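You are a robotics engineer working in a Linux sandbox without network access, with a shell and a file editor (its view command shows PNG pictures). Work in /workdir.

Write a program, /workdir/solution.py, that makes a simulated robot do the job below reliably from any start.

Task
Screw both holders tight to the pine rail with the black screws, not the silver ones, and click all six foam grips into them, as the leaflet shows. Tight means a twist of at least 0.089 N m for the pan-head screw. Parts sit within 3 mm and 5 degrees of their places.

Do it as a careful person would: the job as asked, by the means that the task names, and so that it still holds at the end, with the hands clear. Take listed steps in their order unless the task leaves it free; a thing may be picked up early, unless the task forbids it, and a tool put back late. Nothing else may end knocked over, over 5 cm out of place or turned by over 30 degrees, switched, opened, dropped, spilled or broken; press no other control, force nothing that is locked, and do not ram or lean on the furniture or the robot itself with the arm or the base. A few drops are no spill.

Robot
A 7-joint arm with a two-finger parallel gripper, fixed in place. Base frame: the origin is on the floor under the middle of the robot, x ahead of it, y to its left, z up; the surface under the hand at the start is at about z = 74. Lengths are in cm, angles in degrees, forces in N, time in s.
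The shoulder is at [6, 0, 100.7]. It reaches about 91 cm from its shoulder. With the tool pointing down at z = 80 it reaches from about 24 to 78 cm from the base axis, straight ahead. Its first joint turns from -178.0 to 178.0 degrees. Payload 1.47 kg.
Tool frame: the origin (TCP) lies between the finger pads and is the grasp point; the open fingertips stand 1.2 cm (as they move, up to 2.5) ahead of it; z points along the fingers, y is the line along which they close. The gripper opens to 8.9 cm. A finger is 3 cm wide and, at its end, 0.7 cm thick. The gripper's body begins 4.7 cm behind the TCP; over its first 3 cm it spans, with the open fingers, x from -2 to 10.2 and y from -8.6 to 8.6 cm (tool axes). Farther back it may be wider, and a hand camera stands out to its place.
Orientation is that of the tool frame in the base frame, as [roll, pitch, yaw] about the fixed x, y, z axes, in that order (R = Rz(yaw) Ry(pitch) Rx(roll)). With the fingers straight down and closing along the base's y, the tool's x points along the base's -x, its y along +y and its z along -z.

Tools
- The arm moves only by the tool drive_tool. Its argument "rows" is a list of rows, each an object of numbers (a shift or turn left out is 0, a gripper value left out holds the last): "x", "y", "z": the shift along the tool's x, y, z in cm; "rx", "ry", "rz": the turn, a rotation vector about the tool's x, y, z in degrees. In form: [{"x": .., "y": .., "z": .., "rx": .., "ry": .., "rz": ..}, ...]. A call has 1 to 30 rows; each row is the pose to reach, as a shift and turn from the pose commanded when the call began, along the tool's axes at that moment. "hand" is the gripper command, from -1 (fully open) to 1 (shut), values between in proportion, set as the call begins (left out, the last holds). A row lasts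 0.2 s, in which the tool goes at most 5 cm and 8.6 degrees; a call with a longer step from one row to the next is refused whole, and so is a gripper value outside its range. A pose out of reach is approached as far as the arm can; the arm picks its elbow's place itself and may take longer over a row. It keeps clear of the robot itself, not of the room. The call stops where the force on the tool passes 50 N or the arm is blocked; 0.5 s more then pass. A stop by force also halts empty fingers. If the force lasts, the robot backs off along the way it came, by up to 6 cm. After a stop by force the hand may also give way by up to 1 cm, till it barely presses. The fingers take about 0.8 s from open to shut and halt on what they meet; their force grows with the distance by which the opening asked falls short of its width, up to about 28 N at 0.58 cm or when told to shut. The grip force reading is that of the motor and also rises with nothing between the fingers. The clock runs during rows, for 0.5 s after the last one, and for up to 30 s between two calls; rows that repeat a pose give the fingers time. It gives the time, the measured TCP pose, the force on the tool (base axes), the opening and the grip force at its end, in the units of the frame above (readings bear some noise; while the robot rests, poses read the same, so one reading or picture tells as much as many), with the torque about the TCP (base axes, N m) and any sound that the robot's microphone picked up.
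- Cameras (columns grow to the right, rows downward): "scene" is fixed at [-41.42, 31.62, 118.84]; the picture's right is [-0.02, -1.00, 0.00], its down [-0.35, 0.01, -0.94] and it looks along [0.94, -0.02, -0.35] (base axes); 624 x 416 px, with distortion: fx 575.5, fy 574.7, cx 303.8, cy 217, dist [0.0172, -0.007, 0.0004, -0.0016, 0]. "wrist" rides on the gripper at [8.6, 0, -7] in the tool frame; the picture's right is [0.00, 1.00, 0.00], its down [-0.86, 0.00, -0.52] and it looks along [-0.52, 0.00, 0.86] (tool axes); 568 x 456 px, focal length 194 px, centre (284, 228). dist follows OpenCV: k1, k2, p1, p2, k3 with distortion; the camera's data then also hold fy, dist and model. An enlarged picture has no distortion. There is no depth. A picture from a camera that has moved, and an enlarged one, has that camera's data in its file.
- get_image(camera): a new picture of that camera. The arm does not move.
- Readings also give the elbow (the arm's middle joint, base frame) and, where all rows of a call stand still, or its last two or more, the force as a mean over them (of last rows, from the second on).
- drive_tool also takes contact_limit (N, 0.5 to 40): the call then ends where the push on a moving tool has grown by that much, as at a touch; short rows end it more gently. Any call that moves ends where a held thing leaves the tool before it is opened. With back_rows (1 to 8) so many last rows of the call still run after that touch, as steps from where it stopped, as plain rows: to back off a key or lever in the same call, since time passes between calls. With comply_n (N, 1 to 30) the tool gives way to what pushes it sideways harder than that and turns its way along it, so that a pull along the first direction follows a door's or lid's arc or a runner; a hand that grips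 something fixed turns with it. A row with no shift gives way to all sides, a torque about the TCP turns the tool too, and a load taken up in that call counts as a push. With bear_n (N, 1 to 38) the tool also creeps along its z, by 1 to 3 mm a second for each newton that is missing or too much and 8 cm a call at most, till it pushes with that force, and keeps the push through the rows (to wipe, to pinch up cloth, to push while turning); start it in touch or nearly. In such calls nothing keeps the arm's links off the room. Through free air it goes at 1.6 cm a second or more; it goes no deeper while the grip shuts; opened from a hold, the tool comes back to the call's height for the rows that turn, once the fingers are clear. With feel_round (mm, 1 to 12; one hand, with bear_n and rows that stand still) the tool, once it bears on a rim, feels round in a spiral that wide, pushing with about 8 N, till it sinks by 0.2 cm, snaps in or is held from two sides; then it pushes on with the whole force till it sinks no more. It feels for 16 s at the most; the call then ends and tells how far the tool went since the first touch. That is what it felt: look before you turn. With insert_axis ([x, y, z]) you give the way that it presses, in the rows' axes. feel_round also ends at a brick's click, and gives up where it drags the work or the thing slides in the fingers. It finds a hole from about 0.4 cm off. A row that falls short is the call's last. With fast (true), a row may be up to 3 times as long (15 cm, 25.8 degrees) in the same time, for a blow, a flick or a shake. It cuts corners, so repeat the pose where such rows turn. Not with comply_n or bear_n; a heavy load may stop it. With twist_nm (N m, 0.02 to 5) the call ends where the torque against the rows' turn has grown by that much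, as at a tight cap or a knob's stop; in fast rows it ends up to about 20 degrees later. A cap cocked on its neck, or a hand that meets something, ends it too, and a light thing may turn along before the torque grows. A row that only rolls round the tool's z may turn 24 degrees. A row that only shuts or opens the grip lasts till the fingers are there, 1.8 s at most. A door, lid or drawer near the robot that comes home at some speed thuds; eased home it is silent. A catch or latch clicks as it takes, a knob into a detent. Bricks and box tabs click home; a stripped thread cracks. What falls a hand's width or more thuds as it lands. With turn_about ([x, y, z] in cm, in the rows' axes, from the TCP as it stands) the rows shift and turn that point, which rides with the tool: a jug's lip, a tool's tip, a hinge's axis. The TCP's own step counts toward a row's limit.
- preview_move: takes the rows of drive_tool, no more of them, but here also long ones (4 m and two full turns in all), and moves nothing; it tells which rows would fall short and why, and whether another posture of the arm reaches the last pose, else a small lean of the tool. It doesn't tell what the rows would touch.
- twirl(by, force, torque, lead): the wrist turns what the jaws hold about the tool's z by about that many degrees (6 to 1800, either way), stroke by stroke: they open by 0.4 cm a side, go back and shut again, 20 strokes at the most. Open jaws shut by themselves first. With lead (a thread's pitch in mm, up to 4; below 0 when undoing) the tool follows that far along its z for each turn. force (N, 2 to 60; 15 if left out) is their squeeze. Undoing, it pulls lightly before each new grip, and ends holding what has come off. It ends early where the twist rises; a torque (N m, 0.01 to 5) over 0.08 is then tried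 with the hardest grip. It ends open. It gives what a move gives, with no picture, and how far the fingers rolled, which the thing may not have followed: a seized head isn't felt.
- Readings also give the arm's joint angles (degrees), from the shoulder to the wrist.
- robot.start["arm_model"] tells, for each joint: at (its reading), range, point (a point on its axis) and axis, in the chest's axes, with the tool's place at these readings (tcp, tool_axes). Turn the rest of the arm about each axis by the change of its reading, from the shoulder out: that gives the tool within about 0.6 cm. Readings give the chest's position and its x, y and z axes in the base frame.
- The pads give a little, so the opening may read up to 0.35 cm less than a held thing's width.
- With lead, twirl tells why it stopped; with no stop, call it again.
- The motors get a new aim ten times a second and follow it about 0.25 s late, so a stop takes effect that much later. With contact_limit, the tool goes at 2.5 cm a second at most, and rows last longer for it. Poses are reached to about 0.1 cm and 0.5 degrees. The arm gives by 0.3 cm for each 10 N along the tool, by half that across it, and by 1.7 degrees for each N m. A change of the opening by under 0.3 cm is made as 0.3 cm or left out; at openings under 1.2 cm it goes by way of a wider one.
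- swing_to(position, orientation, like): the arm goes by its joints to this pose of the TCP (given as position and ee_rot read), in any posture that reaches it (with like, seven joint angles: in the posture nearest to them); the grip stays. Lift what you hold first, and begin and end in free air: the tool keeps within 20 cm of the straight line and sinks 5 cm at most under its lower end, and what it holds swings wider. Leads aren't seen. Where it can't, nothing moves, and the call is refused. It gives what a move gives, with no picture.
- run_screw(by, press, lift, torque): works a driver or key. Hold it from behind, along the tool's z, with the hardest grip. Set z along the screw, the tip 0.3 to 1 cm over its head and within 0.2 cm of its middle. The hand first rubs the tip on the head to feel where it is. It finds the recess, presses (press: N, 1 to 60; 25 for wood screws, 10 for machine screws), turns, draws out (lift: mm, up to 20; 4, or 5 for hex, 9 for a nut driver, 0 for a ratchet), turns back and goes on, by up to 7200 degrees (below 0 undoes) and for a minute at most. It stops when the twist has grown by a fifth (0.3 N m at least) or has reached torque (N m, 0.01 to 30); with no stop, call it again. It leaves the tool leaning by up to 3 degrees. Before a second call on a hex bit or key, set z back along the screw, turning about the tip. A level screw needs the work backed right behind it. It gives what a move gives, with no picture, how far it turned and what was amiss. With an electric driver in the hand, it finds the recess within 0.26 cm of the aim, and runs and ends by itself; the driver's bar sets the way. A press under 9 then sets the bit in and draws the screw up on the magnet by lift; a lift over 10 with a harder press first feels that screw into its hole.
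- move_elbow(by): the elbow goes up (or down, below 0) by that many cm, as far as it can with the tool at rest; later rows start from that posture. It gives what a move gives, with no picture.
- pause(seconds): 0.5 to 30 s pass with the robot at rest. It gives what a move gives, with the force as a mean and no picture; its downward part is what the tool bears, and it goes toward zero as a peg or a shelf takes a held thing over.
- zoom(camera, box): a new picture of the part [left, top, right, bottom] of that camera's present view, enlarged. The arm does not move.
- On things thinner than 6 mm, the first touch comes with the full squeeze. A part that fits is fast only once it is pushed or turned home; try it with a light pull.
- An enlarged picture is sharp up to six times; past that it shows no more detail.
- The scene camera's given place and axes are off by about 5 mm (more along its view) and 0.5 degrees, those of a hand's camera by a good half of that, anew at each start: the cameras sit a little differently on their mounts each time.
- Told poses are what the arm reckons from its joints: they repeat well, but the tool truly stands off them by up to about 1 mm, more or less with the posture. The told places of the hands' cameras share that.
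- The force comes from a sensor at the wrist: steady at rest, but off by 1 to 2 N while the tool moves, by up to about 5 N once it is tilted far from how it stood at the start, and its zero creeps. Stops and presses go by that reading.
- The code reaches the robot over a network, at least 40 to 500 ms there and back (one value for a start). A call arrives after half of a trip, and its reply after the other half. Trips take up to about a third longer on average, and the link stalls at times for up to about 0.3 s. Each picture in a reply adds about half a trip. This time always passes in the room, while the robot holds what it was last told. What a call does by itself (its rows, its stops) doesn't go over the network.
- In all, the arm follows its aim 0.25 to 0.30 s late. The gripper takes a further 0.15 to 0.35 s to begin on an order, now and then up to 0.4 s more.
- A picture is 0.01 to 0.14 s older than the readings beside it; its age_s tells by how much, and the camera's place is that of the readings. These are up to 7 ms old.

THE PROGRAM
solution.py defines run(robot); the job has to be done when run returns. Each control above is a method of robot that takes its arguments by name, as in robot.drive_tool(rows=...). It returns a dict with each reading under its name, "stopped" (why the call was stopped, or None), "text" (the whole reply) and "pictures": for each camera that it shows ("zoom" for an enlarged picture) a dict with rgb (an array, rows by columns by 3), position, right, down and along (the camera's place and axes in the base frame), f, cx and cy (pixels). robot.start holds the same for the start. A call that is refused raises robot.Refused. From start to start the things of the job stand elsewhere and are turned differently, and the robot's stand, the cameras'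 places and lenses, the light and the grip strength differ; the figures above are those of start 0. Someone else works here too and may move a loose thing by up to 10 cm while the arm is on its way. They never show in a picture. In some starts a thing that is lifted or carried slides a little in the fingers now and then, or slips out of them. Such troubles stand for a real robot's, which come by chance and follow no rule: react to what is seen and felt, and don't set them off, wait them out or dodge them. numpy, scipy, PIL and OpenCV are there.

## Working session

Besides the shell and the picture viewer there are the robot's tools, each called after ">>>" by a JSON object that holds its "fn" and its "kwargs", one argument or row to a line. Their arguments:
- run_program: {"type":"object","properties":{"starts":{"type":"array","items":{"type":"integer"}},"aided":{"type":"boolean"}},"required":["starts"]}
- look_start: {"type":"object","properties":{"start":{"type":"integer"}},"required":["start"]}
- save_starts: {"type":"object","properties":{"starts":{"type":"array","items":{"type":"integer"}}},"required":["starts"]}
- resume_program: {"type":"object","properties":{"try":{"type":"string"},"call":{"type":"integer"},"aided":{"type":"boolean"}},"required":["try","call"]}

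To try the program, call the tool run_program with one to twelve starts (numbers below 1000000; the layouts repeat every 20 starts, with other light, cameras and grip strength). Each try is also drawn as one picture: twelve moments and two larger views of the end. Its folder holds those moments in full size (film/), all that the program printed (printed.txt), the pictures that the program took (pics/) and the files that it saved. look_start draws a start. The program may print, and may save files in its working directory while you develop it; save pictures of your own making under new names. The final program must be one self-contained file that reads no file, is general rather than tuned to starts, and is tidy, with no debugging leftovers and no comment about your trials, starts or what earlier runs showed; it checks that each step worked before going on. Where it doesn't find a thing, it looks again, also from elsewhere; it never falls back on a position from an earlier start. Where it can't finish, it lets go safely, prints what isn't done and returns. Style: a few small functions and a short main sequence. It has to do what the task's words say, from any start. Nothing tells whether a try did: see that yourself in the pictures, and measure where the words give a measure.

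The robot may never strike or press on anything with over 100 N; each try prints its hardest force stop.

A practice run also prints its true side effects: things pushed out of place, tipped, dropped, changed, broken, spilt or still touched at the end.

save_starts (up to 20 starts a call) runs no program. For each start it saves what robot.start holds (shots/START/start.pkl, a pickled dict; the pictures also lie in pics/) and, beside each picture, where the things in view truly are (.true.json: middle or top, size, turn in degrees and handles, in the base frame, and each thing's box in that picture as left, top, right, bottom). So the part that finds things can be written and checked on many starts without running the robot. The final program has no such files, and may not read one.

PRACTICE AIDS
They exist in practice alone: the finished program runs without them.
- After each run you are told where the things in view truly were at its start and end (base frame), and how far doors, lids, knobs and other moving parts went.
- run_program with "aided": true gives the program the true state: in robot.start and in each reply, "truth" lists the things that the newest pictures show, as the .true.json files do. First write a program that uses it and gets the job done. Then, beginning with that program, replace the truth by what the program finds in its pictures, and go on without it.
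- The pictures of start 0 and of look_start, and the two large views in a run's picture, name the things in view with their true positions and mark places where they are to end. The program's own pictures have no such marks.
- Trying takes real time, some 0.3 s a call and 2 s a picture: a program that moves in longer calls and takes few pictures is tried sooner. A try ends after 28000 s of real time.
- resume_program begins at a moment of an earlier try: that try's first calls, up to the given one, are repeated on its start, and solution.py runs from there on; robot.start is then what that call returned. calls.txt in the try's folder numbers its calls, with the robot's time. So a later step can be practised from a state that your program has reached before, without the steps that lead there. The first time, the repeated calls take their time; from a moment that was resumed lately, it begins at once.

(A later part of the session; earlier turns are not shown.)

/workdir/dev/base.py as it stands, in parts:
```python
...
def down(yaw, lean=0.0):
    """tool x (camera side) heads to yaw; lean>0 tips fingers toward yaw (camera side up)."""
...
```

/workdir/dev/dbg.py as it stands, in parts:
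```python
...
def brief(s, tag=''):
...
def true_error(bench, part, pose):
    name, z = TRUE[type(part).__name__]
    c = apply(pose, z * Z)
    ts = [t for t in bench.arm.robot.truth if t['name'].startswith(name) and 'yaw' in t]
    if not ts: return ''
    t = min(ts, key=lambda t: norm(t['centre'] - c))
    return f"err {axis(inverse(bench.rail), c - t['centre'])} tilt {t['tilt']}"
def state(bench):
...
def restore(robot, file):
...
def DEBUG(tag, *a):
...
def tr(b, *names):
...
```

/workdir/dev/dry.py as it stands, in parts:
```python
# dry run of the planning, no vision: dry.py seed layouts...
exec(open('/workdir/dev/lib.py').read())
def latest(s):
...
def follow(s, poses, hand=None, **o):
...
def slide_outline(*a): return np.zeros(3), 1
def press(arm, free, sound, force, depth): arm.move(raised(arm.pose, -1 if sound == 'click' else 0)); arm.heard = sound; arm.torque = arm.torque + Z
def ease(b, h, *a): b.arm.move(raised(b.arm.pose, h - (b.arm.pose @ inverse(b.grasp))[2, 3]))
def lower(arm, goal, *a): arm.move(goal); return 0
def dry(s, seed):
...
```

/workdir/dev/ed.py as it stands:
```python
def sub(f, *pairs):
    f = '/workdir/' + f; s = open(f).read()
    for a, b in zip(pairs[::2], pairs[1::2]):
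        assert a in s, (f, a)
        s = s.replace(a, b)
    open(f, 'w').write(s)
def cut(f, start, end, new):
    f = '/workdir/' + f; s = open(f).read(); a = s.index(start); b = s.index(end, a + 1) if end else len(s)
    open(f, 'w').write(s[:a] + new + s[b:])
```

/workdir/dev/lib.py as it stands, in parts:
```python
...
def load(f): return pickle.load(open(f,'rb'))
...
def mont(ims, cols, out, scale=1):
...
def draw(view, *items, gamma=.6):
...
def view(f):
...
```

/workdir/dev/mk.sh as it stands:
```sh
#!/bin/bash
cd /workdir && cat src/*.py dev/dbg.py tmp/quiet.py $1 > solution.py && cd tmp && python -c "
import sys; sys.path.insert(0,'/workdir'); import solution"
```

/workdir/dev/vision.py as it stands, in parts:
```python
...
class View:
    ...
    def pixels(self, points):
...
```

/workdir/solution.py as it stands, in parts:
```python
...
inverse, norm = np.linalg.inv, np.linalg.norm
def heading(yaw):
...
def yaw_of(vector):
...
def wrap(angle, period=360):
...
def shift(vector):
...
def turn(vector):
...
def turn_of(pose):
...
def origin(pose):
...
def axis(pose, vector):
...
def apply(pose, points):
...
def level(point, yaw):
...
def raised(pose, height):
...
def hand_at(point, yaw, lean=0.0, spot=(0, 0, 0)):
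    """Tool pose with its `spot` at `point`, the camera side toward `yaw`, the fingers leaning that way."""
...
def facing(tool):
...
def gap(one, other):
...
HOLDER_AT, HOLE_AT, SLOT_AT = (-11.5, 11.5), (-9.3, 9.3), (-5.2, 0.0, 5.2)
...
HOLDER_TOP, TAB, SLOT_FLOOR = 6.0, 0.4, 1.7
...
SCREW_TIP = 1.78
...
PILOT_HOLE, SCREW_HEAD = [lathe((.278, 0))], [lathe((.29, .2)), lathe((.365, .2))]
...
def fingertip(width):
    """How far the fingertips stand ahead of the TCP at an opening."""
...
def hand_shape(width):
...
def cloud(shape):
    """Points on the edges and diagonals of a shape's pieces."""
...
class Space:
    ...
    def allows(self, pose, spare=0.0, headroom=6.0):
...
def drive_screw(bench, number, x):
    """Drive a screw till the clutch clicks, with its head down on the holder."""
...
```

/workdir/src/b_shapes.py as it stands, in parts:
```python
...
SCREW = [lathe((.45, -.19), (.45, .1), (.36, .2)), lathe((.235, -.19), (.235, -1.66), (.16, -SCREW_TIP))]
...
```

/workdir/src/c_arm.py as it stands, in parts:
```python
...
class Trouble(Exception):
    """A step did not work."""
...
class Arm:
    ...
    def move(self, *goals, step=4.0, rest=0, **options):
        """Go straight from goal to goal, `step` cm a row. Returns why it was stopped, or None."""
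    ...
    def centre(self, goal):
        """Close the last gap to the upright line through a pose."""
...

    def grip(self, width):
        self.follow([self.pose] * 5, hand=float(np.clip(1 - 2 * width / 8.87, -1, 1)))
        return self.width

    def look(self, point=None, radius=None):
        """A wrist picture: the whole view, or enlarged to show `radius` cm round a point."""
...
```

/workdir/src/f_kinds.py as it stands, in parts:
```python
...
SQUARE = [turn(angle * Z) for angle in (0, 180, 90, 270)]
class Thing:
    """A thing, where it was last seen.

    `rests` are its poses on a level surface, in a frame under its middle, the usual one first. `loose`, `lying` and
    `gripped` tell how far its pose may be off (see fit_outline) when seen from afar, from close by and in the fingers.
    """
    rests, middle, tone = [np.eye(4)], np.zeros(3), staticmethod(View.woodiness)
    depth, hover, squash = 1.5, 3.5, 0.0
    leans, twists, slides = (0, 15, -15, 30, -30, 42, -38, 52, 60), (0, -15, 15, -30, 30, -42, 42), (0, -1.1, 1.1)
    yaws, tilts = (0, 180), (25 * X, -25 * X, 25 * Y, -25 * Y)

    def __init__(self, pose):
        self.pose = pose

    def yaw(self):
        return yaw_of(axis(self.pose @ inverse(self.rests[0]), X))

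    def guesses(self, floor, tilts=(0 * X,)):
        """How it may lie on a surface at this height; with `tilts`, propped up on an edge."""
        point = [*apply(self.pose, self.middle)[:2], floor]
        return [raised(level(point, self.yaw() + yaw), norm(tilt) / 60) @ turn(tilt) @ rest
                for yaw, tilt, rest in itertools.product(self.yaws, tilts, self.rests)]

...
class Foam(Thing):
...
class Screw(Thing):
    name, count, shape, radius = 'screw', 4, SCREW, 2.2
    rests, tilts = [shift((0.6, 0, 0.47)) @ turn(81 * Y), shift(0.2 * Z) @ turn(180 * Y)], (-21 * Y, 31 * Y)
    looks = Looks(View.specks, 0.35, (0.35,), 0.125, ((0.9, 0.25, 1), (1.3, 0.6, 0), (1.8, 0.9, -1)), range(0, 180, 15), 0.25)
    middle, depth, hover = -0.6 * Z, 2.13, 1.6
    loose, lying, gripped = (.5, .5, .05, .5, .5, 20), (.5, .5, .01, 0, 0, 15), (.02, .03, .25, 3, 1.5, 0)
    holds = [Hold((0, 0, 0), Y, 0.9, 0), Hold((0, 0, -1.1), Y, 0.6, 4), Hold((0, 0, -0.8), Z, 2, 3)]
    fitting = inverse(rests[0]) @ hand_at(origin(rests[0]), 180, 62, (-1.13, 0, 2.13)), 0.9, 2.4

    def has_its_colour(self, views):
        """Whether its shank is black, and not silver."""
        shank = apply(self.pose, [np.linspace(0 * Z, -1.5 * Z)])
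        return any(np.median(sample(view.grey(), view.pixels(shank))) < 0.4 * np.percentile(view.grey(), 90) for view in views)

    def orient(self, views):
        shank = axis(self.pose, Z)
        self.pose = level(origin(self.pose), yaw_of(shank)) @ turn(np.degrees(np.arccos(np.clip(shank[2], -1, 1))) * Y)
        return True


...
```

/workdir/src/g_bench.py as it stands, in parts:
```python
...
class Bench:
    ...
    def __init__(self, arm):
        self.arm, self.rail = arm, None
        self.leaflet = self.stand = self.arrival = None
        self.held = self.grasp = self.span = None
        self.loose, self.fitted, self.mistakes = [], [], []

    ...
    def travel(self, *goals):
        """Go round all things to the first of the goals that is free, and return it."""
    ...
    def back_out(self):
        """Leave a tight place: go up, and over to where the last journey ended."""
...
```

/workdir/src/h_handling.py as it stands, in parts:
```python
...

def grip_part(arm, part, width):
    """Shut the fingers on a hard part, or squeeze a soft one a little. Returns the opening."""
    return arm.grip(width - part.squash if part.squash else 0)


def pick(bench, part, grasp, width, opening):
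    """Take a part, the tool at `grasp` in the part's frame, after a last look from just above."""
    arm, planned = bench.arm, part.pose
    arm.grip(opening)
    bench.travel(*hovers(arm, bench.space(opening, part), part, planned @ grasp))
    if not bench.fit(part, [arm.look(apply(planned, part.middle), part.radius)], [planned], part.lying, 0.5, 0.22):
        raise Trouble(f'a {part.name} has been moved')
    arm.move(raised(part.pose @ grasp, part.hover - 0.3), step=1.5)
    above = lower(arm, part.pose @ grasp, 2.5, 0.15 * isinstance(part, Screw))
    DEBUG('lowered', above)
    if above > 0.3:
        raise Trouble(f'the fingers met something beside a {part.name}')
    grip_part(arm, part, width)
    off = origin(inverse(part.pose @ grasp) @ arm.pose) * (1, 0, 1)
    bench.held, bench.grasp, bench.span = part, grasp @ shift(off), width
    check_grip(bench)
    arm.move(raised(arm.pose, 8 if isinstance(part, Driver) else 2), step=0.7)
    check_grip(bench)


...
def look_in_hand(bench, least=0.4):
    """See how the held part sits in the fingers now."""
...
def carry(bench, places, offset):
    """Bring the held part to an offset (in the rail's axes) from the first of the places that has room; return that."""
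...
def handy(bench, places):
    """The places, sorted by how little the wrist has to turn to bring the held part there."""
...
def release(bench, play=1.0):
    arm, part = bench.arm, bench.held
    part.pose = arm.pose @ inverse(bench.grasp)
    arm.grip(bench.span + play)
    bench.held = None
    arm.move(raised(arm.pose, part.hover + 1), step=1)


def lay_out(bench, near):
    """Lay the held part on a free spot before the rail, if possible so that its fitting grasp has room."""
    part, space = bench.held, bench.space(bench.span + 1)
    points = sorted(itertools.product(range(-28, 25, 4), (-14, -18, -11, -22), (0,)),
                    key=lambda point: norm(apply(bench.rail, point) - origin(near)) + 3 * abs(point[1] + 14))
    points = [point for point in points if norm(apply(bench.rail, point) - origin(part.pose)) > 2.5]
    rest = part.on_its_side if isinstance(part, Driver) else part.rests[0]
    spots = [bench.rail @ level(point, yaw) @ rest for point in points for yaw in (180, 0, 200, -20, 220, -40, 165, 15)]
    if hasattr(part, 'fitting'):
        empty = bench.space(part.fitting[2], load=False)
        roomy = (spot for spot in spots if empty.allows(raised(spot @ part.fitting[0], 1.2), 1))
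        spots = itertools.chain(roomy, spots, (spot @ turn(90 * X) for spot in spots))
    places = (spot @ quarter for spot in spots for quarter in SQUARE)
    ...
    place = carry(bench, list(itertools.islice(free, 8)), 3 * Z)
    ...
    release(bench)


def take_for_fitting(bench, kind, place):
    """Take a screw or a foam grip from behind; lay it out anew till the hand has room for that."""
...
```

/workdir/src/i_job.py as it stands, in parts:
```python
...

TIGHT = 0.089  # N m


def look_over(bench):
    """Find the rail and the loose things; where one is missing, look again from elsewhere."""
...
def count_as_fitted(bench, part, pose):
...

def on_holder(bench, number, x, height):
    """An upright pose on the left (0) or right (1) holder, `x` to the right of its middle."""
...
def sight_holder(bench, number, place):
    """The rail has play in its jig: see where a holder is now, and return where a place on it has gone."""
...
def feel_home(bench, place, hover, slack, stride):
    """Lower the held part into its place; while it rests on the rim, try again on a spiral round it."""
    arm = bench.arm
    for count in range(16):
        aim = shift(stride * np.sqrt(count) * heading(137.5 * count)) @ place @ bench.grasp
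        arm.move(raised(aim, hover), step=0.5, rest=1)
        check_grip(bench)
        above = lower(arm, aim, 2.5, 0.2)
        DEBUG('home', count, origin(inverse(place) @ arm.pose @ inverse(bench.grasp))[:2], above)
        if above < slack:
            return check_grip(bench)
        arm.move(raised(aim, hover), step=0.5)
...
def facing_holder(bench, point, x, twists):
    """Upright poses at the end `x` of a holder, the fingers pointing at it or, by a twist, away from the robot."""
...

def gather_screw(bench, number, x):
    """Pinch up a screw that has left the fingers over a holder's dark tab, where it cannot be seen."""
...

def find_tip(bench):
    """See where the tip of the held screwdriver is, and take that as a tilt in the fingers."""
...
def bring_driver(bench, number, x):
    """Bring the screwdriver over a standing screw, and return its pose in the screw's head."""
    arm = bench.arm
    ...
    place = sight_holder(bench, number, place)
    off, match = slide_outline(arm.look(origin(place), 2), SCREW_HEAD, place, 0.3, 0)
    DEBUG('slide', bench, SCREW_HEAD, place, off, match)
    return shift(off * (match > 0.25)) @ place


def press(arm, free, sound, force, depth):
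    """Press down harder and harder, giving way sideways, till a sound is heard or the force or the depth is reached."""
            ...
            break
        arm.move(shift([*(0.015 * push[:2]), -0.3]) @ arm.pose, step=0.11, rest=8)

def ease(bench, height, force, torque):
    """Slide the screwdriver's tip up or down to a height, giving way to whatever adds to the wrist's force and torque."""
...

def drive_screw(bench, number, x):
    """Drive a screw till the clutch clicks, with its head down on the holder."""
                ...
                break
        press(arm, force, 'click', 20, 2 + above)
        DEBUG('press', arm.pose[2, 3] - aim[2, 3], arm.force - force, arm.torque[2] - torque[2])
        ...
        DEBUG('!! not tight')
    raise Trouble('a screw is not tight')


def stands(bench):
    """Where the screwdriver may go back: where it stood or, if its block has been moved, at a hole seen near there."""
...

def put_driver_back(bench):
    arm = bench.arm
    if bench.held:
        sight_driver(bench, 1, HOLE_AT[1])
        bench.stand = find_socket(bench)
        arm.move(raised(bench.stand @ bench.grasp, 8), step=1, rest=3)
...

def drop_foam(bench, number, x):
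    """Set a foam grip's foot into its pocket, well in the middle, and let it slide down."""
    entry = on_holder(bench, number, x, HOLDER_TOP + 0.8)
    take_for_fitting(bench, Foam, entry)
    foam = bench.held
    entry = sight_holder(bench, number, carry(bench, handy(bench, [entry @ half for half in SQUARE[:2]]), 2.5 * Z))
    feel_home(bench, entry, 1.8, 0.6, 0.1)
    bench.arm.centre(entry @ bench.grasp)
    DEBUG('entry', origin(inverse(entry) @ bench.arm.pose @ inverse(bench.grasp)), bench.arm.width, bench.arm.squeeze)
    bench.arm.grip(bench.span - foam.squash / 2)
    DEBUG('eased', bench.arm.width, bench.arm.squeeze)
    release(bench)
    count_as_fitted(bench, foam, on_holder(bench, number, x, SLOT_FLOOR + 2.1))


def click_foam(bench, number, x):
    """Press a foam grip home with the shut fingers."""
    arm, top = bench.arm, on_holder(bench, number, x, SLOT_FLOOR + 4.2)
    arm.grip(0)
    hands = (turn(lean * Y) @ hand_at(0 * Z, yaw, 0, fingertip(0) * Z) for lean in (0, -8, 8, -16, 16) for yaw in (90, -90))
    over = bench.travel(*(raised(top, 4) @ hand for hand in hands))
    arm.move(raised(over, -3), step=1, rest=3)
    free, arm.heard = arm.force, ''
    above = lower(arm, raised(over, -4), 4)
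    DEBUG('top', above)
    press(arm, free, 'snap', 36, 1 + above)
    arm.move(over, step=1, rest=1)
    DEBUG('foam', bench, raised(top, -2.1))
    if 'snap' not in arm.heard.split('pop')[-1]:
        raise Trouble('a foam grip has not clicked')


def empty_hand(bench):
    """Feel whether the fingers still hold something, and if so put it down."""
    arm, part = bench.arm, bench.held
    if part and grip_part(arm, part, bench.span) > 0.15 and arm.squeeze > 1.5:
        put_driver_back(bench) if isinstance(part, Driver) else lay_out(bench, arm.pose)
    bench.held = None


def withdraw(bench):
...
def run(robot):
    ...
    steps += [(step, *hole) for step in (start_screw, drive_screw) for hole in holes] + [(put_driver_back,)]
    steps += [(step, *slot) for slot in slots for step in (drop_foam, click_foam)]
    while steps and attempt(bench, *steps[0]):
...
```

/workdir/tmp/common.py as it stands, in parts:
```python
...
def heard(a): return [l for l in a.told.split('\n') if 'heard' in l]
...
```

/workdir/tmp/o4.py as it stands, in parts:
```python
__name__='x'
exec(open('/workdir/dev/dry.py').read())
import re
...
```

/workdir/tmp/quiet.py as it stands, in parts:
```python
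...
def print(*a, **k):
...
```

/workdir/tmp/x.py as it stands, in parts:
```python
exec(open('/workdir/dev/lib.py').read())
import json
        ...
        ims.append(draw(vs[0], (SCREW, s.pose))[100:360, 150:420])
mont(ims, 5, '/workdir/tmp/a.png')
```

```bash
cd /workdir && cp -r src tmp/src_v1 && cat > tmp/e.py <<'E'
import sys; sys.path.insert(0,'/workdir/dev')
from ed import *
sub('src/f_kinds.py',
"    yaws, tilts = (0, 180), (25 * X, -25 * X, 25 * Y, -25 * Y)",
"    yaws, asides, tilts = (0, 180), (0,), (25 * X, -25 * X, 25 * Y, -25 * Y)",
"""        return [raised(level(point, self.yaw() + yaw), norm(tilt) / 60) @ turn(tilt) @ rest
                for yaw, tilt, rest in itertools.product(self.yaws, tilts, self.rests)]""",
"""        return [level(point, self.yaw() + yaw) @ shift((0, aside, norm(tilt) / 60)) @ turn(tilt) @ rest
                for yaw, aside, tilt, rest in itertools.product(self.yaws, self.asides, tilts, self.rests)]""",
"    middle, depth, hover = -0.6 * Z, 2.13, 1.6",
"    yaws, asides = range(0, 360, 60), (0, -0.45, 0.45)\n    middle, depth, hover = -0.6 * Z, 2.13, 1.6")
sub('src/h_handling.py',
'''def pick(bench''', '''def single_out(arm, screw, opening):
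    """While the fingers have closed on two screws side by side, edge toward the head of the one and try again."""
    way = heading(facing(arm.pose))
    for _ in range(8):
        if arm.width < 1.15:
            return
        arm.grip(opening)
        arm.move(shift(np.copysign(0.25, way @ axis(screw.pose, Z)) * way) @ arm.pose, contact_limit=3)
        arm.grip(0)


def pick(bench''',
"""    grip_part(arm, part, width)
    off =""", """    grip_part(arm, part, width)
    if isinstance(part, Screw) and width < 1:
        single_out(arm, part, opening)
    off =""",
"    arm.grip(bench.span + play)\n", "    arm.grip(bench.span + play)\n",
)
cut('src/h_handling.py', 'def lay_out', 'def take_for_fitting', '''def resting_places(bench, points):
    """Poses for the held part at these points: first those where its fitting grasp has room, last those as it is held."""
    part = bench.held
    rest = part.on_its_side if isinstance(part, Driver) else part.rests[0]
    spots = [bench.rail @ level(point, yaw) @ rest for point in points for yaw in (180, 0, 200, -20, 220, -40, 165, 15)]
    if hasattr(part, 'fitting'):
        empty = bench.space(part.fitting[2], load=False)
        roomy = (spot for spot in spots if empty.allows(raised(spot @ part.fitting[0], 1.2), 1))
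        spots = itertools.chain(roomy, spots, (spot @ turn(90 * X) for spot in spots))
    yield from (spot @ quarter for spot in spots for quarter in SQUARE)
    held = turn(turn_of(bench.arm.pose @ inverse(bench.grasp)))
    lowest = min(apply(held, cloud(part.shape))[:, 2].min(), apply(held @ bench.grasp, cloud(hand_shape(1)))[:, 2].min())
    yield from (shift(apply(bench.rail, point) - lowest * Z) @ held for point in points)


def lay_out(bench, near):
    """Lay the held part on a free spot before the rail."""
    space = bench.space(bench.span + 1)
    points = sorted(itertools.product(range(-28, 25, 4), (-14, -18, -11, -22), (0,)),
                    key=lambda point: norm(apply(bench.rail, point) - origin(near)) + 3 * abs(point[1] + 14))
    points = [point for point in points if norm(apply(bench.rail, point) - origin(bench.held.pose)) > 3.5]
    free = (place for place in resting_places(bench, points) if space.allows(raised(place @ bench.grasp, 1.5), 1))
    place = carry(bench, list(itertools.islice(free, 8)), 3 * Z)
    lower(bench.arm, place @ bench.grasp, 2.0, 0.1)
    release(bench)


''')
sub('src/i_job.py',
'''def on_holder(''', '''def fitted_at(bench, place):
    return next((part for part in bench.fitted if gap(part.pose, place) < 1), None)


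def count_as_loose(bench, part):
    bench.fitted.remove(part)
    bench.loose.append(part)


def on_holder(''',
'''    """Lower the held part into its place; while it rests on the rim, try again on a spiral round it."""''',
'''    """Lower the held part into its place; while it rests on the rim, try again on a spiral round it."""''',
"        if above < slack:\n", "        if above < slack * min(0.55 + count / 10, 1):\n")
cut('src/i_job.py', 'def gather_screw', 'def find_tip', '''def gather(bench, part, spot):
    """Pinch up a part that lies astray about a spot on a dark holder. Returns False if what is there holds fast."""
    arm, bench.held = bench.arm, None
    height = 1.5 * part.radius
    for _ in range(3):
        bench.back_out()
        arm.grip(2.4 * part.radius)
        over = bench.travel(*(spot @ hand_at(height * Z, yaw, 0, fingertip(0) * Z) for yaw in (0, 180)))
        lower(arm, raised(over, -height), 3, 0.05)
        if arm.grip(0) > 0.15:
            grasp = inverse(spot @ part.rests[0]) @ arm.pose
            if arm.move(raised(arm.pose, 0.6), step=0.06, contact_limit=5):
                arm.grip(2.4 * part.radius)
                return False
            bench.held, bench.grasp, bench.span = part, grasp, arm.width + part.squash
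            break
    return True


def gather_screw(bench, screw, number, x):
    return gather(bench, screw, on_holder(bench, number, x + 0.3 * np.sign(x), TAB))


def find_head(bench, place):
    """How far the head of a standing screw is from its place, or None if it is not seen there."""
    off, match = slide_outline(bench.arm.look(origin(place), 2), SCREW_HEAD, place, 0.3, 0)
    DEBUG('slide', bench, SCREW_HEAD, place, off, match)
    return off if match > 0.25 else None


def start_screw(bench, number, x):
    """Stand a screw in its hole."""
    head = on_holder(bench, number, x, SCREW_TIP)
    take_for_fitting(bench, Screw, head)
    screw = bench.held
    place = carry(bench, facing_holder(bench, origin(head), x, range(0, 61, 6)), (0, -7.5, 1.3))
    look_in_hand(bench)
    place = sight_holder(bench, number, place)
    bench.arm.move(raised(place @ bench.grasp, 1.3), step=1)
    try:
        feel_home(bench, place, 0.9, 0.3, 0.06)
    except Trouble:
        if bench.arm.width < 0.15:
            gather_screw(bench, screw, number, x)
        raise
    release(bench)
    find_head(bench, place)
    count_as_fitted(bench, screw, place)


''')
sub('src/i_job.py',
'''    arm = bench.arm
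    if not bench.held:
        driver =''', '''    arm = bench.arm
    if bench.held and bench.grasp[2, 2] > -np.cos(np.radians(MOST_LEAN)):
        put_driver_back(bench)
    if not bench.held:
        driver =''',
'''    off, match = slide_outline(arm.look(origin(place), 2), SCREW_HEAD, place, 0.3, 0)
    DEBUG('slide', bench, SCREW_HEAD, place, off, match)
    return shift(off * (match > 0.25)) @ place''', '''    off = find_head(bench, place)
    return place if off is None else shift(off) @ place''',
"TIGHT = 0.089  # N m\n", "TIGHT = 0.089  # N m\nMOST_LEAN = 53  # of the fingers to the screwdriver; with more, its tip leaves the picture\n",
"def press(arm, free, sound, force, depth):", "def press(arm, free, sound, force, depth, give):",
"0.015 * push[:2]", "give * push[:2]",
"press(arm, force, 'click', 20, 2 + above)", "press(arm, force, 'click', 20, 2 + above, 0.015)",
'''    arm = bench.arm
    for _ in range(3):
        place = bring_driver''', '''    arm, head = bench.arm, on_holder(bench, number, x, SCREW_TIP)
    if not fitted_at(bench, head):
        start_screw(bench, number, x)
    for _ in range(3):
        place = bring_driver''',
'''    raise Trouble('a screw is not tight')''', '''    put_driver_back(bench)
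    screw = fitted_at(bench, head)
    if gather_screw(bench, screw, number, x):
        count_as_loose(bench, screw)
    raise Trouble('a screw is not tight')''')
cut('src/i_job.py', 'def drop_foam', 'def empty_hand', '''def drop_foam(bench, number, x):
    """Set a foam grip's foot into its pocket, well in the middle, and let it slide down."""
    entry = on_holder(bench, number, x, HOLDER_TOP + 0.8)
    take_for_fitting(bench, Foam, entry)
    foam = bench.held
    bench.tried.add((number, x))
    entry = sight_holder(bench, number, carry(bench, handy(bench, [entry @ half for half in SQUARE[:2]]), 2.5 * Z))
    feel_home(bench, entry, 1.8, 0.6, 0.1)
    bench.arm.centre(entry @ bench.grasp)
    DEBUG('entry', origin(inverse(entry) @ bench.arm.pose @ inverse(bench.grasp)), bench.arm.width, bench.arm.squeeze)
    bench.arm.grip(bench.span - foam.squash / 2)
    release(bench)
    bench.loose.remove(foam)


def click_foam(bench, number, x):
    """Press the foam grip in a pocket home with the shut fingers. Returns False if the pocket is empty."""
    arm, top = bench.arm, on_holder(bench, number, x, SLOT_FLOOR + 4.2)
    arm.grip(0)
    hands = (turn(lean * Y) @ hand_at(0 * Z, yaw, 0, fingertip(0) * Z) for lean in (0, -8, 8, -16, 16) for yaw in (90, -90))
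    touch = raised(bench.travel(*(raised(top, 4) @ hand for hand in hands)), -4)
    free, arm.heard = arm.rest(), ''
    for _ in range(4):
        above = lower(arm, touch, 4, 0.8)
        DEBUG('top', above)
        if -0.6 < above < 1.5:
            press(arm, free, 'snap', 36, 1 + above, 0.035)
        proud = arm.pose[2, 3] - touch[2, 3]
        arm.move(raised(touch, 4), step=1, rest=1)
        DEBUG('foam', bench, raised(top, -2.1))
        if above < -0.6 or 'snap' in arm.heard.split('pop')[-1]:
            return above > -0.6
    if proud > 0.8:
        gather(bench, Foam(top), raised(top, 0.3))
    raise Trouble('a foam grip has not clicked')


def fit_foam(bench, number, x):
    """Fill a pocket, unless a foam grip has already gone into it in an earlier go."""
    if not ((number, x) in bench.tried and click_foam(bench, number, x)):
        drop_foam(bench, number, x)
        if not click_foam(bench, number, x):
            raise Trouble('a foam grip has missed its pocket')
    bench.fitted.append(Foam(on_holder(bench, number, x, SLOT_FLOOR + 2.1)))


''')
sub('src/i_job.py', "    steps += [(step, *slot) for slot in slots for step in (drop_foam, click_foam)]", "    steps += [(fit_foam, *slot) for slot in slots]")
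sub('src/g_bench.py', "self.loose, self.fitted, self.mistakes = [], [], []", "self.loose, self.fitted, self.mistakes, self.tried = [], [], [], set()")
sub('src/c_arm.py', '''    def grip(self, width):''', '''    def rest(self):
        """The force on the tool, read while it stands still."""
        self.follow([self.pose] * 3)
        return self.force

    def grip(self, width):''')
sub('dev/dbg.py', '''tilt {t['tilt']}"''', '''tilt {t['tilt']} yaw {wrap(t['yaw'] - yaw_of(axis(bench.rail, X)), 180):.0f}"''')
sub('dev/dry.py', "    steps += [(step, *slot) for slot in slots for step in (drop_foam, click_foam)]", "    steps += [(fit_foam, *slot) for slot in slots]", "force, depth): arm", "force, depth, give): arm")
E
python tmp/e.py && cat > tmp/t.py <<'E'
QUIET = ['hole', 'scores', 'notch']
def run(robot):
    b = restore(robot, '/workdir/tmp/075_start103.pkl'); a = b.arm
    for x in HOLE_AT: b.fitted.append(Screw(on_holder(b, 0, x, SCREW_TIP)))
    b.back_out()
    look_over(b)
    for x in HOLE_AT:
        for k in range(3):
            try:
                if k: b.back_out(); empty_hand(b); look_over(b)
                start_screw(b, 1, x); break
            except Trouble as e: print('Trouble', e)
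E
cat src/*.py dev/dbg.py tmp/t.py > solution.py; awk 'NR>=520 && NR<=550 {d=$2-p; p=$2; printf "%s%s:%.1f ", ($4=="zoom"?"Z":""), $1, d}' runs/075_start103/calls.txt
```

```text
Z520:728.4 521:2.6 522:2.0 Z523:0.1 524:1.0 525:1.3 526:2.6 527:2.2 528:1.3 529:1.1 530:6.1 531:1.5 532:2.1 533:2.2 534:2.0 535:1.2 536:2.9 537:1.5 538:1.1 Z539:0.0 540:2.3 541:1.3 542:1.1 Z543:0.1 544:1.7 545:2.7 546:1.0 Z547:0.1 Z548:0.1 549:2.1 550:1.1 
```

```bash
cd /workdir && cat > tmp/e.py <<'E'
import sys; sys.path.insert(0,'/workdir/dev')
from ed import *
sub('src/i_job.py', "    free, arm.heard = arm.rest(), ''\n", "    free = arm.rest()\n",
"""        if above < -0.6 or 'snap' in arm.heard.split('pop')[-1]:
""", """        arm.heard = arm.heard.split('pop')[-1]
        if above < -0.6 or 'snap' in arm.heard:
""",
"    bench.tried.add((number, x))\n", "    bench.tried.add((number, x))\n    bench.arm.heard = ''\n")
E
python tmp/e.py; cat src/*.py dev/dbg.py tmp/t.py > solution.py
```

```text
(no output)
```

>>> {"fn": "resume_program", "kwargs": {
  "try": "075_start103",
  "call": 538,
  "aided": true
}}

```text
start 103: the program ran to its end; ended at 988 s after 156 calls; force stops 0; side effects: none; picture: runs/085_start103/film.png
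truly, at the start (base frame, cm): three-slot holder middle [25.5, 46.1, 77.0], turned -40.0 degrees; three-slot holder middle [40.5, 24.8, 77.0], turned -50.0 degrees; foam grip middle [21.5, 63.9, 75.3], turned -144.0 degrees; foam grip middle [14.2, 68.7, 75.3], turned 173.0 degrees; foam grip middle [45.9, 63.1, 75.3], turned 40.0 degrees; foam grip middle [44.4, 70.5, 75.3], turned -167.0 degrees; foam grip middle [18.2, 42.0, 75.3], turned -41.0 degrees; foam grip middle [25.1, 36.4, 75.3], turned 52.0 degrees; pan-head screw middle [61.1, -3.5, 74.3], turned -72.0 degrees; pan-head screw middle [33.9, 20.3, 74.3], turned -174.0 degrees; electric cross screwdriver middle [74.4, 23.0, 89.9], turned -19.0 degrees; screw block middle [58.5, 7.9, 75.1], turned -45.0 degrees; way bar (green end pushed in: it drives in; red: o middle [74.2, 22.5, 84.8], slid to 0.5 (shut -0.5, open 0.5); rack top rail middle [45.5, 42.2, 75.9], turned -45.0 degrees; electric cross screwdriver shaft middle [74.4, 23.0, 79.5], turned to 0.0 degrees (shut 0.0, open 360.0); tool block middle [74.4, 23.1, 77.5], turned -19.0 degrees
truly, at the end (base frame, cm): three-slot holder middle [37.2, 50.3, 80.5], turned -45.0 degrees; three-slot holder middle [53.5, 34.0, 80.5], turned -45.0 degrees; foam grip middle [21.5, 63.9, 75.3], turned -144.0 degrees; foam grip middle [14.2, 68.7, 75.3], turned 173.0 degrees; foam grip middle [45.9, 63.1, 75.3], turned 40.0 degrees; foam grip middle [44.4, 70.5, 75.3], turned -167.0 degrees; foam grip middle [18.2, 42.0, 75.3], turned -41.0 degrees; foam grip middle [25.1, 36.4, 75.3], turned 52.0 degrees; pan-head screw middle [60.1, 27.4, 78.5], turned -1.0 degrees; pan-head screw middle [46.9, 40.6, 78.5], turned -162.0 degrees; pan-head screw middle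 [30.7, 56.9, 78.5], turned 153.0 degrees; tool block middle [74.4, 23.1, 77.5], turned -19.0 degrees; electric cross screwdriver middle [74.4, 23.0, 89.9], turned -19.0 degrees; screw block middle [58.5, 7.9, 75.1], turned -45.0 degrees; rack top rail middle [45.4, 42.2, 75.9], turned -45.0 degrees; leaflet middle [70.2, 52.4, 87.3], turned -44.0 degrees
truly, parts that move: way bar (green end pushed in: it drives in; red: o slides from -5 (shut) to 5 (open) mm: 5 at the start, 5 to 5 on the way, 5 at the end; electric cross screwdriver shaft turns from 0 (shut) to 360 (open) degrees: 0 at the start, 0 to 0 on the way, 0 at the end
survey 37 leafle 11,15; screwd 34,7; holder ; foam g -41,-3 -10,-19 -19,-19 -21,19 -32,-2 -14,15; screw 4,-13 -17,5;
  fit 46 screw 2 0.75 [-0.3  -0.16 -1.67] [147.   0. -23.] err [0.   0.04 0.05] tilt 81 yaw 53
  fit 50 screw 1 0.76 [-0.   -0.02 -0.  ] [-0.  0.  0.] err [-0.01  0.03  0.05] tilt 81 yaw 53
  lowered 0.03
  fit 57 screw H 0.7 [-0.    0.    0.02] [-2. -1.  0.] err [-0.04  0.04  0.04] tilt 2 yaw 63
  fit 58 holder 1 0.89 [-0.05 -0.17  0.  ] [0. 0. 0.] err [-0.06 -0.01 -0.03] tilt 0 yaw 0
  home 0 [0.01 0.04] 0.04
  head0065 [ 0.14 -0.02] 0.43
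  fit 73 screw 2 0.16 [-0.78 -0.48 -1.09] [110.   0. -17.] err [ 2.86  5.46 -3.58] tilt 0 yaw 18
  fit 73 screw 2 0.27 [-0.97  0.54 -1.21] [-175.   -3.  -27.] err [ 3.14  5.72 -2.94] tilt 0 yaw 18
Trouble a screw is not where it was seen
survey 110 leafle 11,15; screwd 34,7; holder ; foam g -41,-3 -10,-19 -21,19 -19,-19 -32,-2 -14,15; screw 3,-13;
  fit 114 screw 2 0.68 [-0.01  0.04  0.12] [ 3.  0. -0.] err [-0.04  0.01  0.05] tilt 81 yaw 50
  fit 114 screw 2 0.81 [-0.03  0.01  0.  ] [-1. -0. -2.] err [-0.04  0.01  0.07] tilt 81 yaw 50
  take screw -1.6 0 0.9 2.5 [ 0.  0. -1.]
  fit 118 screw 1 0.63 [0.   0.02 0.03] [-2.  0.  0.] err [-0.06  0.03  0.05] tilt 81 yaw 50
  lowered -0.08
  fit 132 screw 2 0.74 [ 0.02 -0.05 -0.01] [ 0. -0.  0.] err [-0.02  0.07  0.05] tilt 81 yaw 81
  travel off 136 0.1 [107.  56. -61. 130. -27.  33. 126.] [ 56.  30.  -8. 125. -71.  63. 152.]
  fit 137 screw 1 0.93 [0.   0.03 0.01] [-0.  0.  0.] err [-0.04  0.04  0.05] tilt 81 yaw 81
  lowered 0.02
  fit 146 screw H 0.75 [-0.01  0.    0.02] [1. 1. 0.] err [ 0.04 -0.01  0.04] tilt 0 yaw 44
  fit 147 holder 1 0.72 [ 0.11 -0.01  0.  ] [0. 0. 0.] err [ 0.04 -0.02 -0.03] tilt 0 yaw 0
  home 0 [ 0.03 -0.06] 0.04
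  head0154 [-0.06  0.14] 0.27
```

```bash
cd /workdir && cat > tmp/x2.py <<'E'
exec(open('/workdir/dev/lib.py').read())
ims=[]
for f in sorted(glob.glob('/workdir/runs/085*/head*.pkl'))+sorted(glob.glob('/workdir/runs/072_start3[037]/head*.pkl'))[::3][:4]:
    v=view(f); p=load(f.replace('/head','/phead')); c=v.pixels(origin(p)).astype(int); r=int(1.1*v.f/norm(origin(p)-v.eye))
    off,m=slide_outline(v,SCREW_HEAD,p,.3,0)
    im=np.pad(draw(v,(SCREW,p),(SCREW_HEAD,shift(off)@p),gamma=.45),((200,200),(200,200),(0,0)))
    ims.append(cv2.resize(im[c[1]+200-r:c[1]+200+r,c[0]+200-r:c[0]+200+r],(400,400),interpolation=cv2.INTER_CUBIC))
mont(ims,3,'/workdir/tmp/a.png')
E
python tmp/x2.py
```

```text
(no output)
```

View /workdir/tmp/a.png

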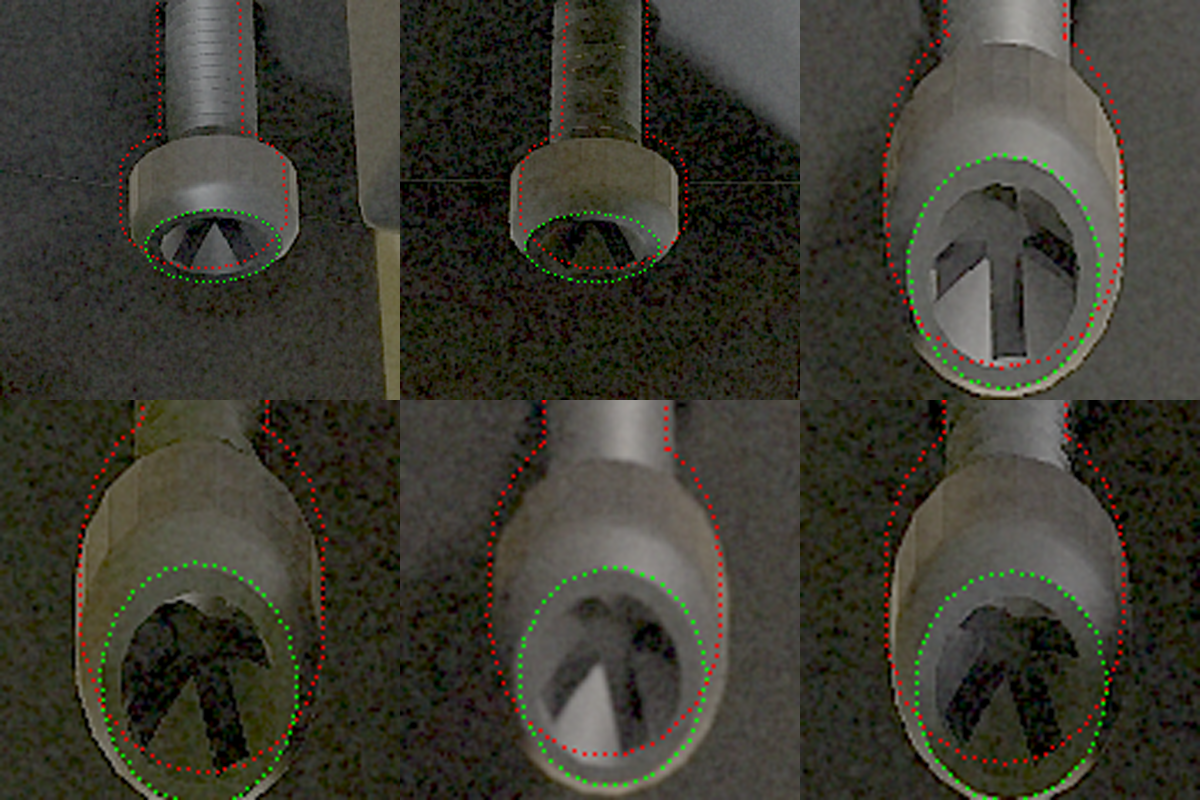

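```bash
cd /workdir && cat > tmp/t.py <<'E'
QUIET = ['hole', 'scores', 'notch', 'fit', 'pressing', 'ease', 'lowered', 'take']
def run(robot):
    b = restore(robot, '/workdir/tmp/075_start102.pkl'); a = b.arm
    b.loose = [p for p in b.loose if not isinstance(p, Screw)]
    for n in (0, 1):
        for x in HOLE_AT: b.fitted.append(Screw(on_holder(b, n, x, SCREW_TIP)))
    find_head(b, b.fitted[-1].pose)
    b.back_out()
    for k in range(3):
        try:
            if k: b.back_out(); empty_hand(b); look_over(b)
            drive_screw(b, 1, 9.3); break
        except Trouble as e: print('Trouble', e); tr(b, 'pan')
    put_driver_back(b)
    print('gather', gather_screw(b, b.fitted[-1], 1, 9.3)); a.brief()
    b.back_out()
E
cat src/*.py dev/dbg.py tmp/t.py > solution.py;  awk 'NR>=630 && NR<=665 {d=$2-p; p=$2; printf "%s%s:%.1f ", ($4=="zoom"?"Z":""), $1, d}' runs/075_start115/calls.txt
```

```text
630:995.0 631:4.4 632:2.0 633:1.0 634:1.9 635:2.8 636:1.8 637:3.2 Z638:0.1 639:2.3 640:1.0 Z641:0.1 642:3.0 643:6.7 644:1.2 645:1.0 Z646:0.1 647:0.9 648:2.0 649:2.0 650:2.2 651:1.2 652:1.9 653:6.0 654:2.4 655:1.3 656:1.6 657:6.6 658:1.6 659:2.0 660:1.1 Z661:0.1 Z662:0.1 663:2.1 664:1.0 Z665:0.1 
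```

>>> {"fn": "resume_program", "kwargs": {
  "try": "075_start102",
  "call": 363,
  "aided": true
}}

```text
start 102: the program ran to its end; ended at 1650 s after 472 calls; force stops 0; side effects: none; picture: runs/086_start102/film.png
truly, at the start (base frame, cm): three-slot holder middle [19.1, 37.3, 77.0], turned -141.0 degrees; three-slot holder middle [54.2, -6.0, 77.0], turned 148.0 degrees; foam grip middle [36.4, 57.6, 75.3], turned 141.0 degrees; foam grip middle [14.8, 73.1, 75.3], turned -152.0 degrees; foam grip middle [21.0, 55.1, 75.3], turned -117.0 degrees; foam grip middle [28.9, 58.7, 75.3], turned 142.0 degrees; foam grip middle [5.3, 52.5, 75.3], turned 41.0 degrees; foam grip middle [12.4, 61.5, 75.3], turned 0.0 degrees; pan-head screw middle [78.2, -5.1, 74.3], turned -161.0 degrees; pan-head screw middle [52.8, 10.9, 74.3], turned -112.0 degrees; pan-head screw middle [69.8, 9.5, 74.3], turned -173.0 degrees; pan-head screw middle [72.0, 5.4, 74.4], turned 115.0 degrees; rack top rail middle [49.0, 31.6, 75.9], turned -45.0 degrees; boxed screw middle [12.7, 44.9, 74.7], turned -147.0 degrees; boxed screw middle [10.8, 43.0, 74.7], turned 85.0 degrees; screw carton middle [10.1, 45.0, 74.8], turned -41.0 degrees
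truly, at the end (base frame, cm): three-slot holder middle [40.8, 39.8, 80.5], turned 135.0 degrees; three-slot holder middle [57.2, 23.6, 80.5], turned 135.0 degrees; pan-head screw middle [63.6, 15.6, 78.2], turned 137.0 degrees; pan-head screw middle [47.4, 33.2, 78.5], turned -47.0 degrees; pan-head screw middle [50.5, 30.1, 78.5], turned 138.0 degrees; way bar (green end pushed in: it drives in; red: o middle [80.1, 11.3, 84.8], slid to 0.5 (shut -0.5, open 0.5); electric cross screwdriver middle [80.2, 11.8, 89.9], turned -24.0 degrees; electric cross screwdriver shaft middle [80.4, 11.7, 79.5], turned to -24654.9 degrees (shut 0.0, open 360.0); tool block middle [80.4, 11.7, 77.5], turned -25.0 degrees; screw block middle [62.1, -2.7, 75.1], turned -45.0 degrees; rack top rail middle [49.0, 31.7, 75.9], turned -45.0 degrees; leaflet middle [68.4, 51.2, 87.3], turned -50.0 degrees
truly, parts that move: electric cross screwdriver shaft turns from 0 (shut) to 360 (open) degrees: 0 at the start, -24654.9 to 0 on the way, -24654.9 at the end; way bar (green end pushed in: it drives in; red: o slides from -5 (shut) to 5 (open) mm: 5 at the start, 5 to 5 on the way, 5 at the end
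  head0001 [0.28 0.02] 0.12
  tip0021 [0.12 0.1 ] 0.69
  head0024 [-0.12  0.2 ] 0.12
  touch -0.43 [-0.04  0.12 -0.43]
  press -1.49 [-0.73 -1.81 20.92] 0.05
  !! not tight
  tip0049 [0.06 0.1 ] 0.78
  head0052 [-0.3   0.26] 0.1
  touch -0.36 [-0.05  0.16 -0.36]
  touch -0.46 [-0.04  0.12 -0.46]
  press -2.08 [ 0.38 -0.29 12.35] -0.15
  !! not tight
  tip0076 [0.02 0.06] 0.8
  head0079 [-0.26  0.2 ] 0.08
  touch -0.37 [ 0.05  0.03 -0.37]
  press -2.04 [-0.63  0.07  4.95] -0.06
  !! not tight
  tip0100 [-0.12 -0.12] 0.8
  socket [ 0.   -0.02  0.  ] 0.66
  home 0 [-0.01  0.07] -0.24
Trouble a screw is not tight
   T pan-head [21.14 -0.95  4.2 ] -53.0 89
survey 170 leafle 0,18; screwd 36,8; holder ; foam g -53,5 -47,-5 -36,-3 -33,5 -46,-16 -27,9; screw ;
  tip0187 [ 0.1  -0.04] 0.81
  head0190 [-0.24  0.26] 0.08
  touch -0.35 [-0.08 -0.14 -0.35]
  touch -0.36 [ 0.14 -0.05 -0.36]
  touch -0.35 [ 0.14 -0.12 -0.35]
  touch -0.46 [-0.01 -0.   -0.46]
  press -1.48 [-1.66 -1.46 20.48] 0.06
  !! not tight
  tip0224 [-0.02  0.08] 0.67
  head0227 [0.18 0.04] 0.1
  touch -0.4 [ 0.03  0.01 -0.4 ]
  press -2.15 [-0.01  0.3   0.18] 0.02
  !! not tight
  tip0248 [ 0.   -0.04] 0.68
  head0251 [-0.14  0.28] 0.08
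  touch -0.41 [ 0.06  0.03 -0.4 ]
  press -2.15 [-0.07 -0.19  1.58] 0.02
  !! not tight
  tip0272 [0.02 0.08] 0.69
  socket [ 0.06 -0.12  0.  ] 0.68
  home 0 [ 0.12 -0.04] -0.12
Trouble a screw is not tight
   T pan-head [21.5  -0.88  4.2 ] 140.0 88
survey 339 leafle 0,18; screwd 36,8; holder ; foam g -53,5 -47,-5 -36,-3 -33,5 -46,-16 -27,9; screw ;
  tip0359 [0.02 0.1 ] 0.7
  head0362 [-0.18 -0.06] 0.11
  touch -0.42 [ 0.04  0.02 -0.42]
  press -2.11 [-0.45  1.46  4.18] -0.03
  !! not tight
  tip0383 [0.06 0.1 ] 0.68
  head0386 [0.28 0.26] 0.12
  touch -0.32 [ 0.03 -0.04 -0.32]
  press -2.11 [0.06 0.84 1.98] 0.03
  !! not tight
  tip0407 [0.1  0.14] 0.68
  head0410 [0.24 0.3 ] 0.11
  touch -0.42 [ 0.08 -0.05 -0.41]
  press -2.17 [-0.37  0.26  1.97] 0.02
  !! not tight
  tip0431 [0.04 0.06] 0.69
  socket [ 0.   -0.06  0.  ] 0.68
  home 0 [-0.05 -0.04] -0.21
Trouble a screw is not tight
   T pan-head [21.64 -0.88  4.2 ] 138.0 89
gather False
 1648.0 [63.34 16.02 80.57] F [ 0.18 -0.22  0.61] T [0.04, 0.04, 0.0] w 5.33 0.0 q [22 36 -8 94  5 51 58]
```

```bash
cd /workdir && tail -12 runs/086_start102/trace.txt | cut -c1-170; sed -n 118,132p runs/086_start102/trace.txt | cut -c1-170
```

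```text
458 drive 1624.3 n5 h1.0 c p[63.32, 16.02, 80.52] F[-13.6, -8.6, 9.0] w2.0 f27.6 
459 drive 1627.2 n10 h c5 p[63.31, 16.03, 80.54] F[-0.7, -0.4, 0.5] w2.0 f28.0 stopped in row 10: the force on the tool changed b
460 drive 1629.7 n5 h-0.19 c p[63.31, 16.03, 80.54] F[-0.2, -0.4, 0.3] w5.33 f0.0 
462 drive 1632.1 n5 h c p[63.81, 16.66, 85.72] F[-0.1, -0.3, 0.2] w5.33 f0.1 
463 drive 1634.0 n5 h-0.19 c p[63.8, 16.64, 85.72] F[0.1, -0.2, 0.2] w5.33 f0.0 
464 drive 1635.3 n2 h c p[63.87, 16.69, 83.66] F[0.1, 0.0, 0.5] w5.33 f0.1 
465 drive 1637.6 n7 h c3 p[63.75, 16.67, 80.9] F[0.0, -0.5, 0.4] w5.33 f0.0 
466 drive 1639.9 n7 h c3 p[63.88, 16.74, 80.32] F[0.3, -0.3, 0.4] w5.33 f0.0 
467 drive 1642.6 n5 h1.0 c p[63.34, 16.04, 80.58] F[-17.3, -9.9, 11.9] w2.0 f27.3 
468 drive 1645.4 n10 h c5 p[63.33, 16.02, 80.57] F[-0.3, -0.7, 0.9] w2.0 f27.8 stopped in row 10: the force on the tool changed b
469 drive 1648.0 n5 h-0.19 c p[63.34, 16.02, 80.57] F[0.2, -0.2, 0.7] w5.33 f0.0 
470 drive 1649.9 n5 h c p[63.8, 16.74, 85.72] F[0.3, -0.2, 0.5] w5.33 f0.1 
143 drive 992.3 n7 h c p[21.04, 31.62, 106.45] F[-0.1, -0.5, 0.4] w5.33 f0.0 
144 swing 993.8 n0 h c p[21.13, 31.55, 106.4] F[0.2, -0.5, 0.3] w5.33 f0.1 
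145 pause 995.2 n0 h c p[21.13, 31.54, 106.43] F[0.1, -0.2, 0.4] w5.33 f0.1 
147 drive 998.2 n8 h c p[8.87, 45.86, 106.5] F[0.6, -0.5, 0.2] w5.33 f0.1 
148 drive 999.5 n2 h c p[8.98, 45.72, 106.35] F[0.1, -0.3, 0.3] w5.33 f0.0 
149 swing 1000.8 n0 h c p[8.86, 45.75, 106.38] F[0.2, -0.6, 0.5] w5.33 f0.0 
150 pause 1002.2 n0 h c p[8.86, 45.75, 106.4] F[0.1, -0.5, 0.4] w5.33 f0.1 
152 drive 1005.6 n10 h c p[25.09, 63.64, 106.3] F[0.0, -0.3, 0.2] w5.33 f0.1 
153 drive 1006.9 n2 h c p[24.98, 63.77, 106.43] F[0.1, -0.2, 0.2] w5.33 f0.0 
155 drive 1010.0 n8 h c p[37.95, 49.58, 106.41] F[0.1, -0.4, 0.5] w5.33 f0.1 
156 drive 1011.2 n2 h c p[37.94, 49.69, 106.43] F[0.3, -0.5, 0.3] w5.33 f0.0 
158 drive 1014.0 n7 h c p[50.56, 36.98, 106.39] F[0.1, -0.4, 0.2] w5.33 f0.0 
159 swing 1015.5 n0 h c p[50.51, 37.0, 106.44] F[0.2, -0.1, 0.1] w5.33 f0.1 
160 pause 1016.9 n0 h c p[50.53, 36.99, 106.44] F[0.3, -0.4, 0.3] w5.33 f0.1 
162 drive 1019.7 n7 h c p[62.96, 25.19, 106.32] F[0.1, -0.3, 0.2] w5.33 f0.1 
```

```bash
cd /workdir && cat > tmp/e.py <<'E'
import sys; sys.path.insert(0,'/workdir/dev')
from ed import *
sub('src/i_job.py', """    for _ in range(3):
        bench.back_out()
        arm.grip(2.4""", """    for clearance in (0.25, 0.15, 0.05):
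        bench.back_out()
        arm.grip(2.4""", "lower(arm, raised(over, -height), 3, 0.05)", "lower(arm, raised(over, clearance - height))",
"raised(top, 0.3))", "raised(top, 0.2))",
"return off if match > 0.25 else None", "return off if match > 0.18 else None",
"""        feel_home(bench, place, 0.9, 0.3, 0.06)
    except Trouble:
        if bench.arm.width < 0.15:
            gather_screw(bench, screw, number, x)
        raise
    release(bench)
    find_head(bench, place)
""", """        feel_home(bench, place, 0.9, 0.3, 0.06)
        release(bench)
        if find_head(bench, place) is None:
            raise Trouble('a screw does not stand upright in its hole')
    except Trouble:
        if not bench.held or bench.arm.width < 0.15:
            gather_screw(bench, screw, number, x)
        raise
""",
'''"""Bring the screwdriver over a standing screw, and return its pose in the screw's head."""''',
'''"""Bring the screwdriver over a hole, and return its pose in the head of a screw that stands there."""''',
"""    place = sight_holder(bench, number, place)
    off = find_head(bench, place)
    return place if off is None else shift(off) @ place""", """    return sight_holder(bench, number, place)""")
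cut('src/i_job.py', 'def drive_screw', 'def stands', '''def run_in(bench, place):
    """Set the bit into a screw and press. Returns whether the clutch has clicked with the head down on the holder."""
    arm, aim = bench.arm, place @ bench.grasp
    for _ in range(4):
        arm.move(raised(aim, 1), rest=3)
        force, torque, arm.heard = arm.force, arm.torque, ''
        above = lower(arm, aim, 2, 0.4)
        DEBUG('touch', above, origin(inverse(place) @ arm.pose @ inverse(bench.grasp)))
        if gap(arm.pose @ inverse(bench.grasp), raised(place, above)) < 0.13:
            break
    press(arm, force, 'click', 20, 2 + above, 0.015)
    DEBUG('press', arm.pose[2, 3] - aim[2, 3], arm.force - force, arm.torque[2] - torque[2])
    tight = 'click' in arm.heard and arm.pose[2, 3] < aim[2, 3] - 0.85 and arm.torque[2] - torque[2] > TIGHT
    ease(bench, place[2, 3], force, torque)
    arm.move(raised(arm.pose, 2), step=1)
    return tight


def drive_screw(bench, number, x):
    """Drive a screw tight. One that has fallen over, or does not take, is picked off to be stood up anew."""
    head = on_holder(bench, number, x, SCREW_TIP)
    if not fitted_at(bench, head):
        start_screw(bench, number, x)
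    screw = fitted_at(bench, head)
    for _ in range(3):
        place = bring_driver(bench, number, x)
        off = find_head(bench, place)
        if off is None and not screw.driven:
            break
        screw.driven = True
        if run_in(bench, place if off is None else shift(off) @ place):
            return
        DEBUG('!! not tight')
    put_driver_back(bench)
    screw.driven = not gather_screw(bench, screw, number, x)
    if not screw.driven:
        count_as_loose(bench, screw)
    raise Trouble('a screw is not tight')


''')
sub('src/f_kinds.py', "    name, count, shape, radius = 'screw', 4, SCREW, 2.2", "    name, count, shape, radius, driven = 'screw', 4, SCREW, 2.2, False")
E
python tmp/e.py; cat src/*.py dev/dbg.py tmp/t.py > solution.py
```

```text
(no output)
```

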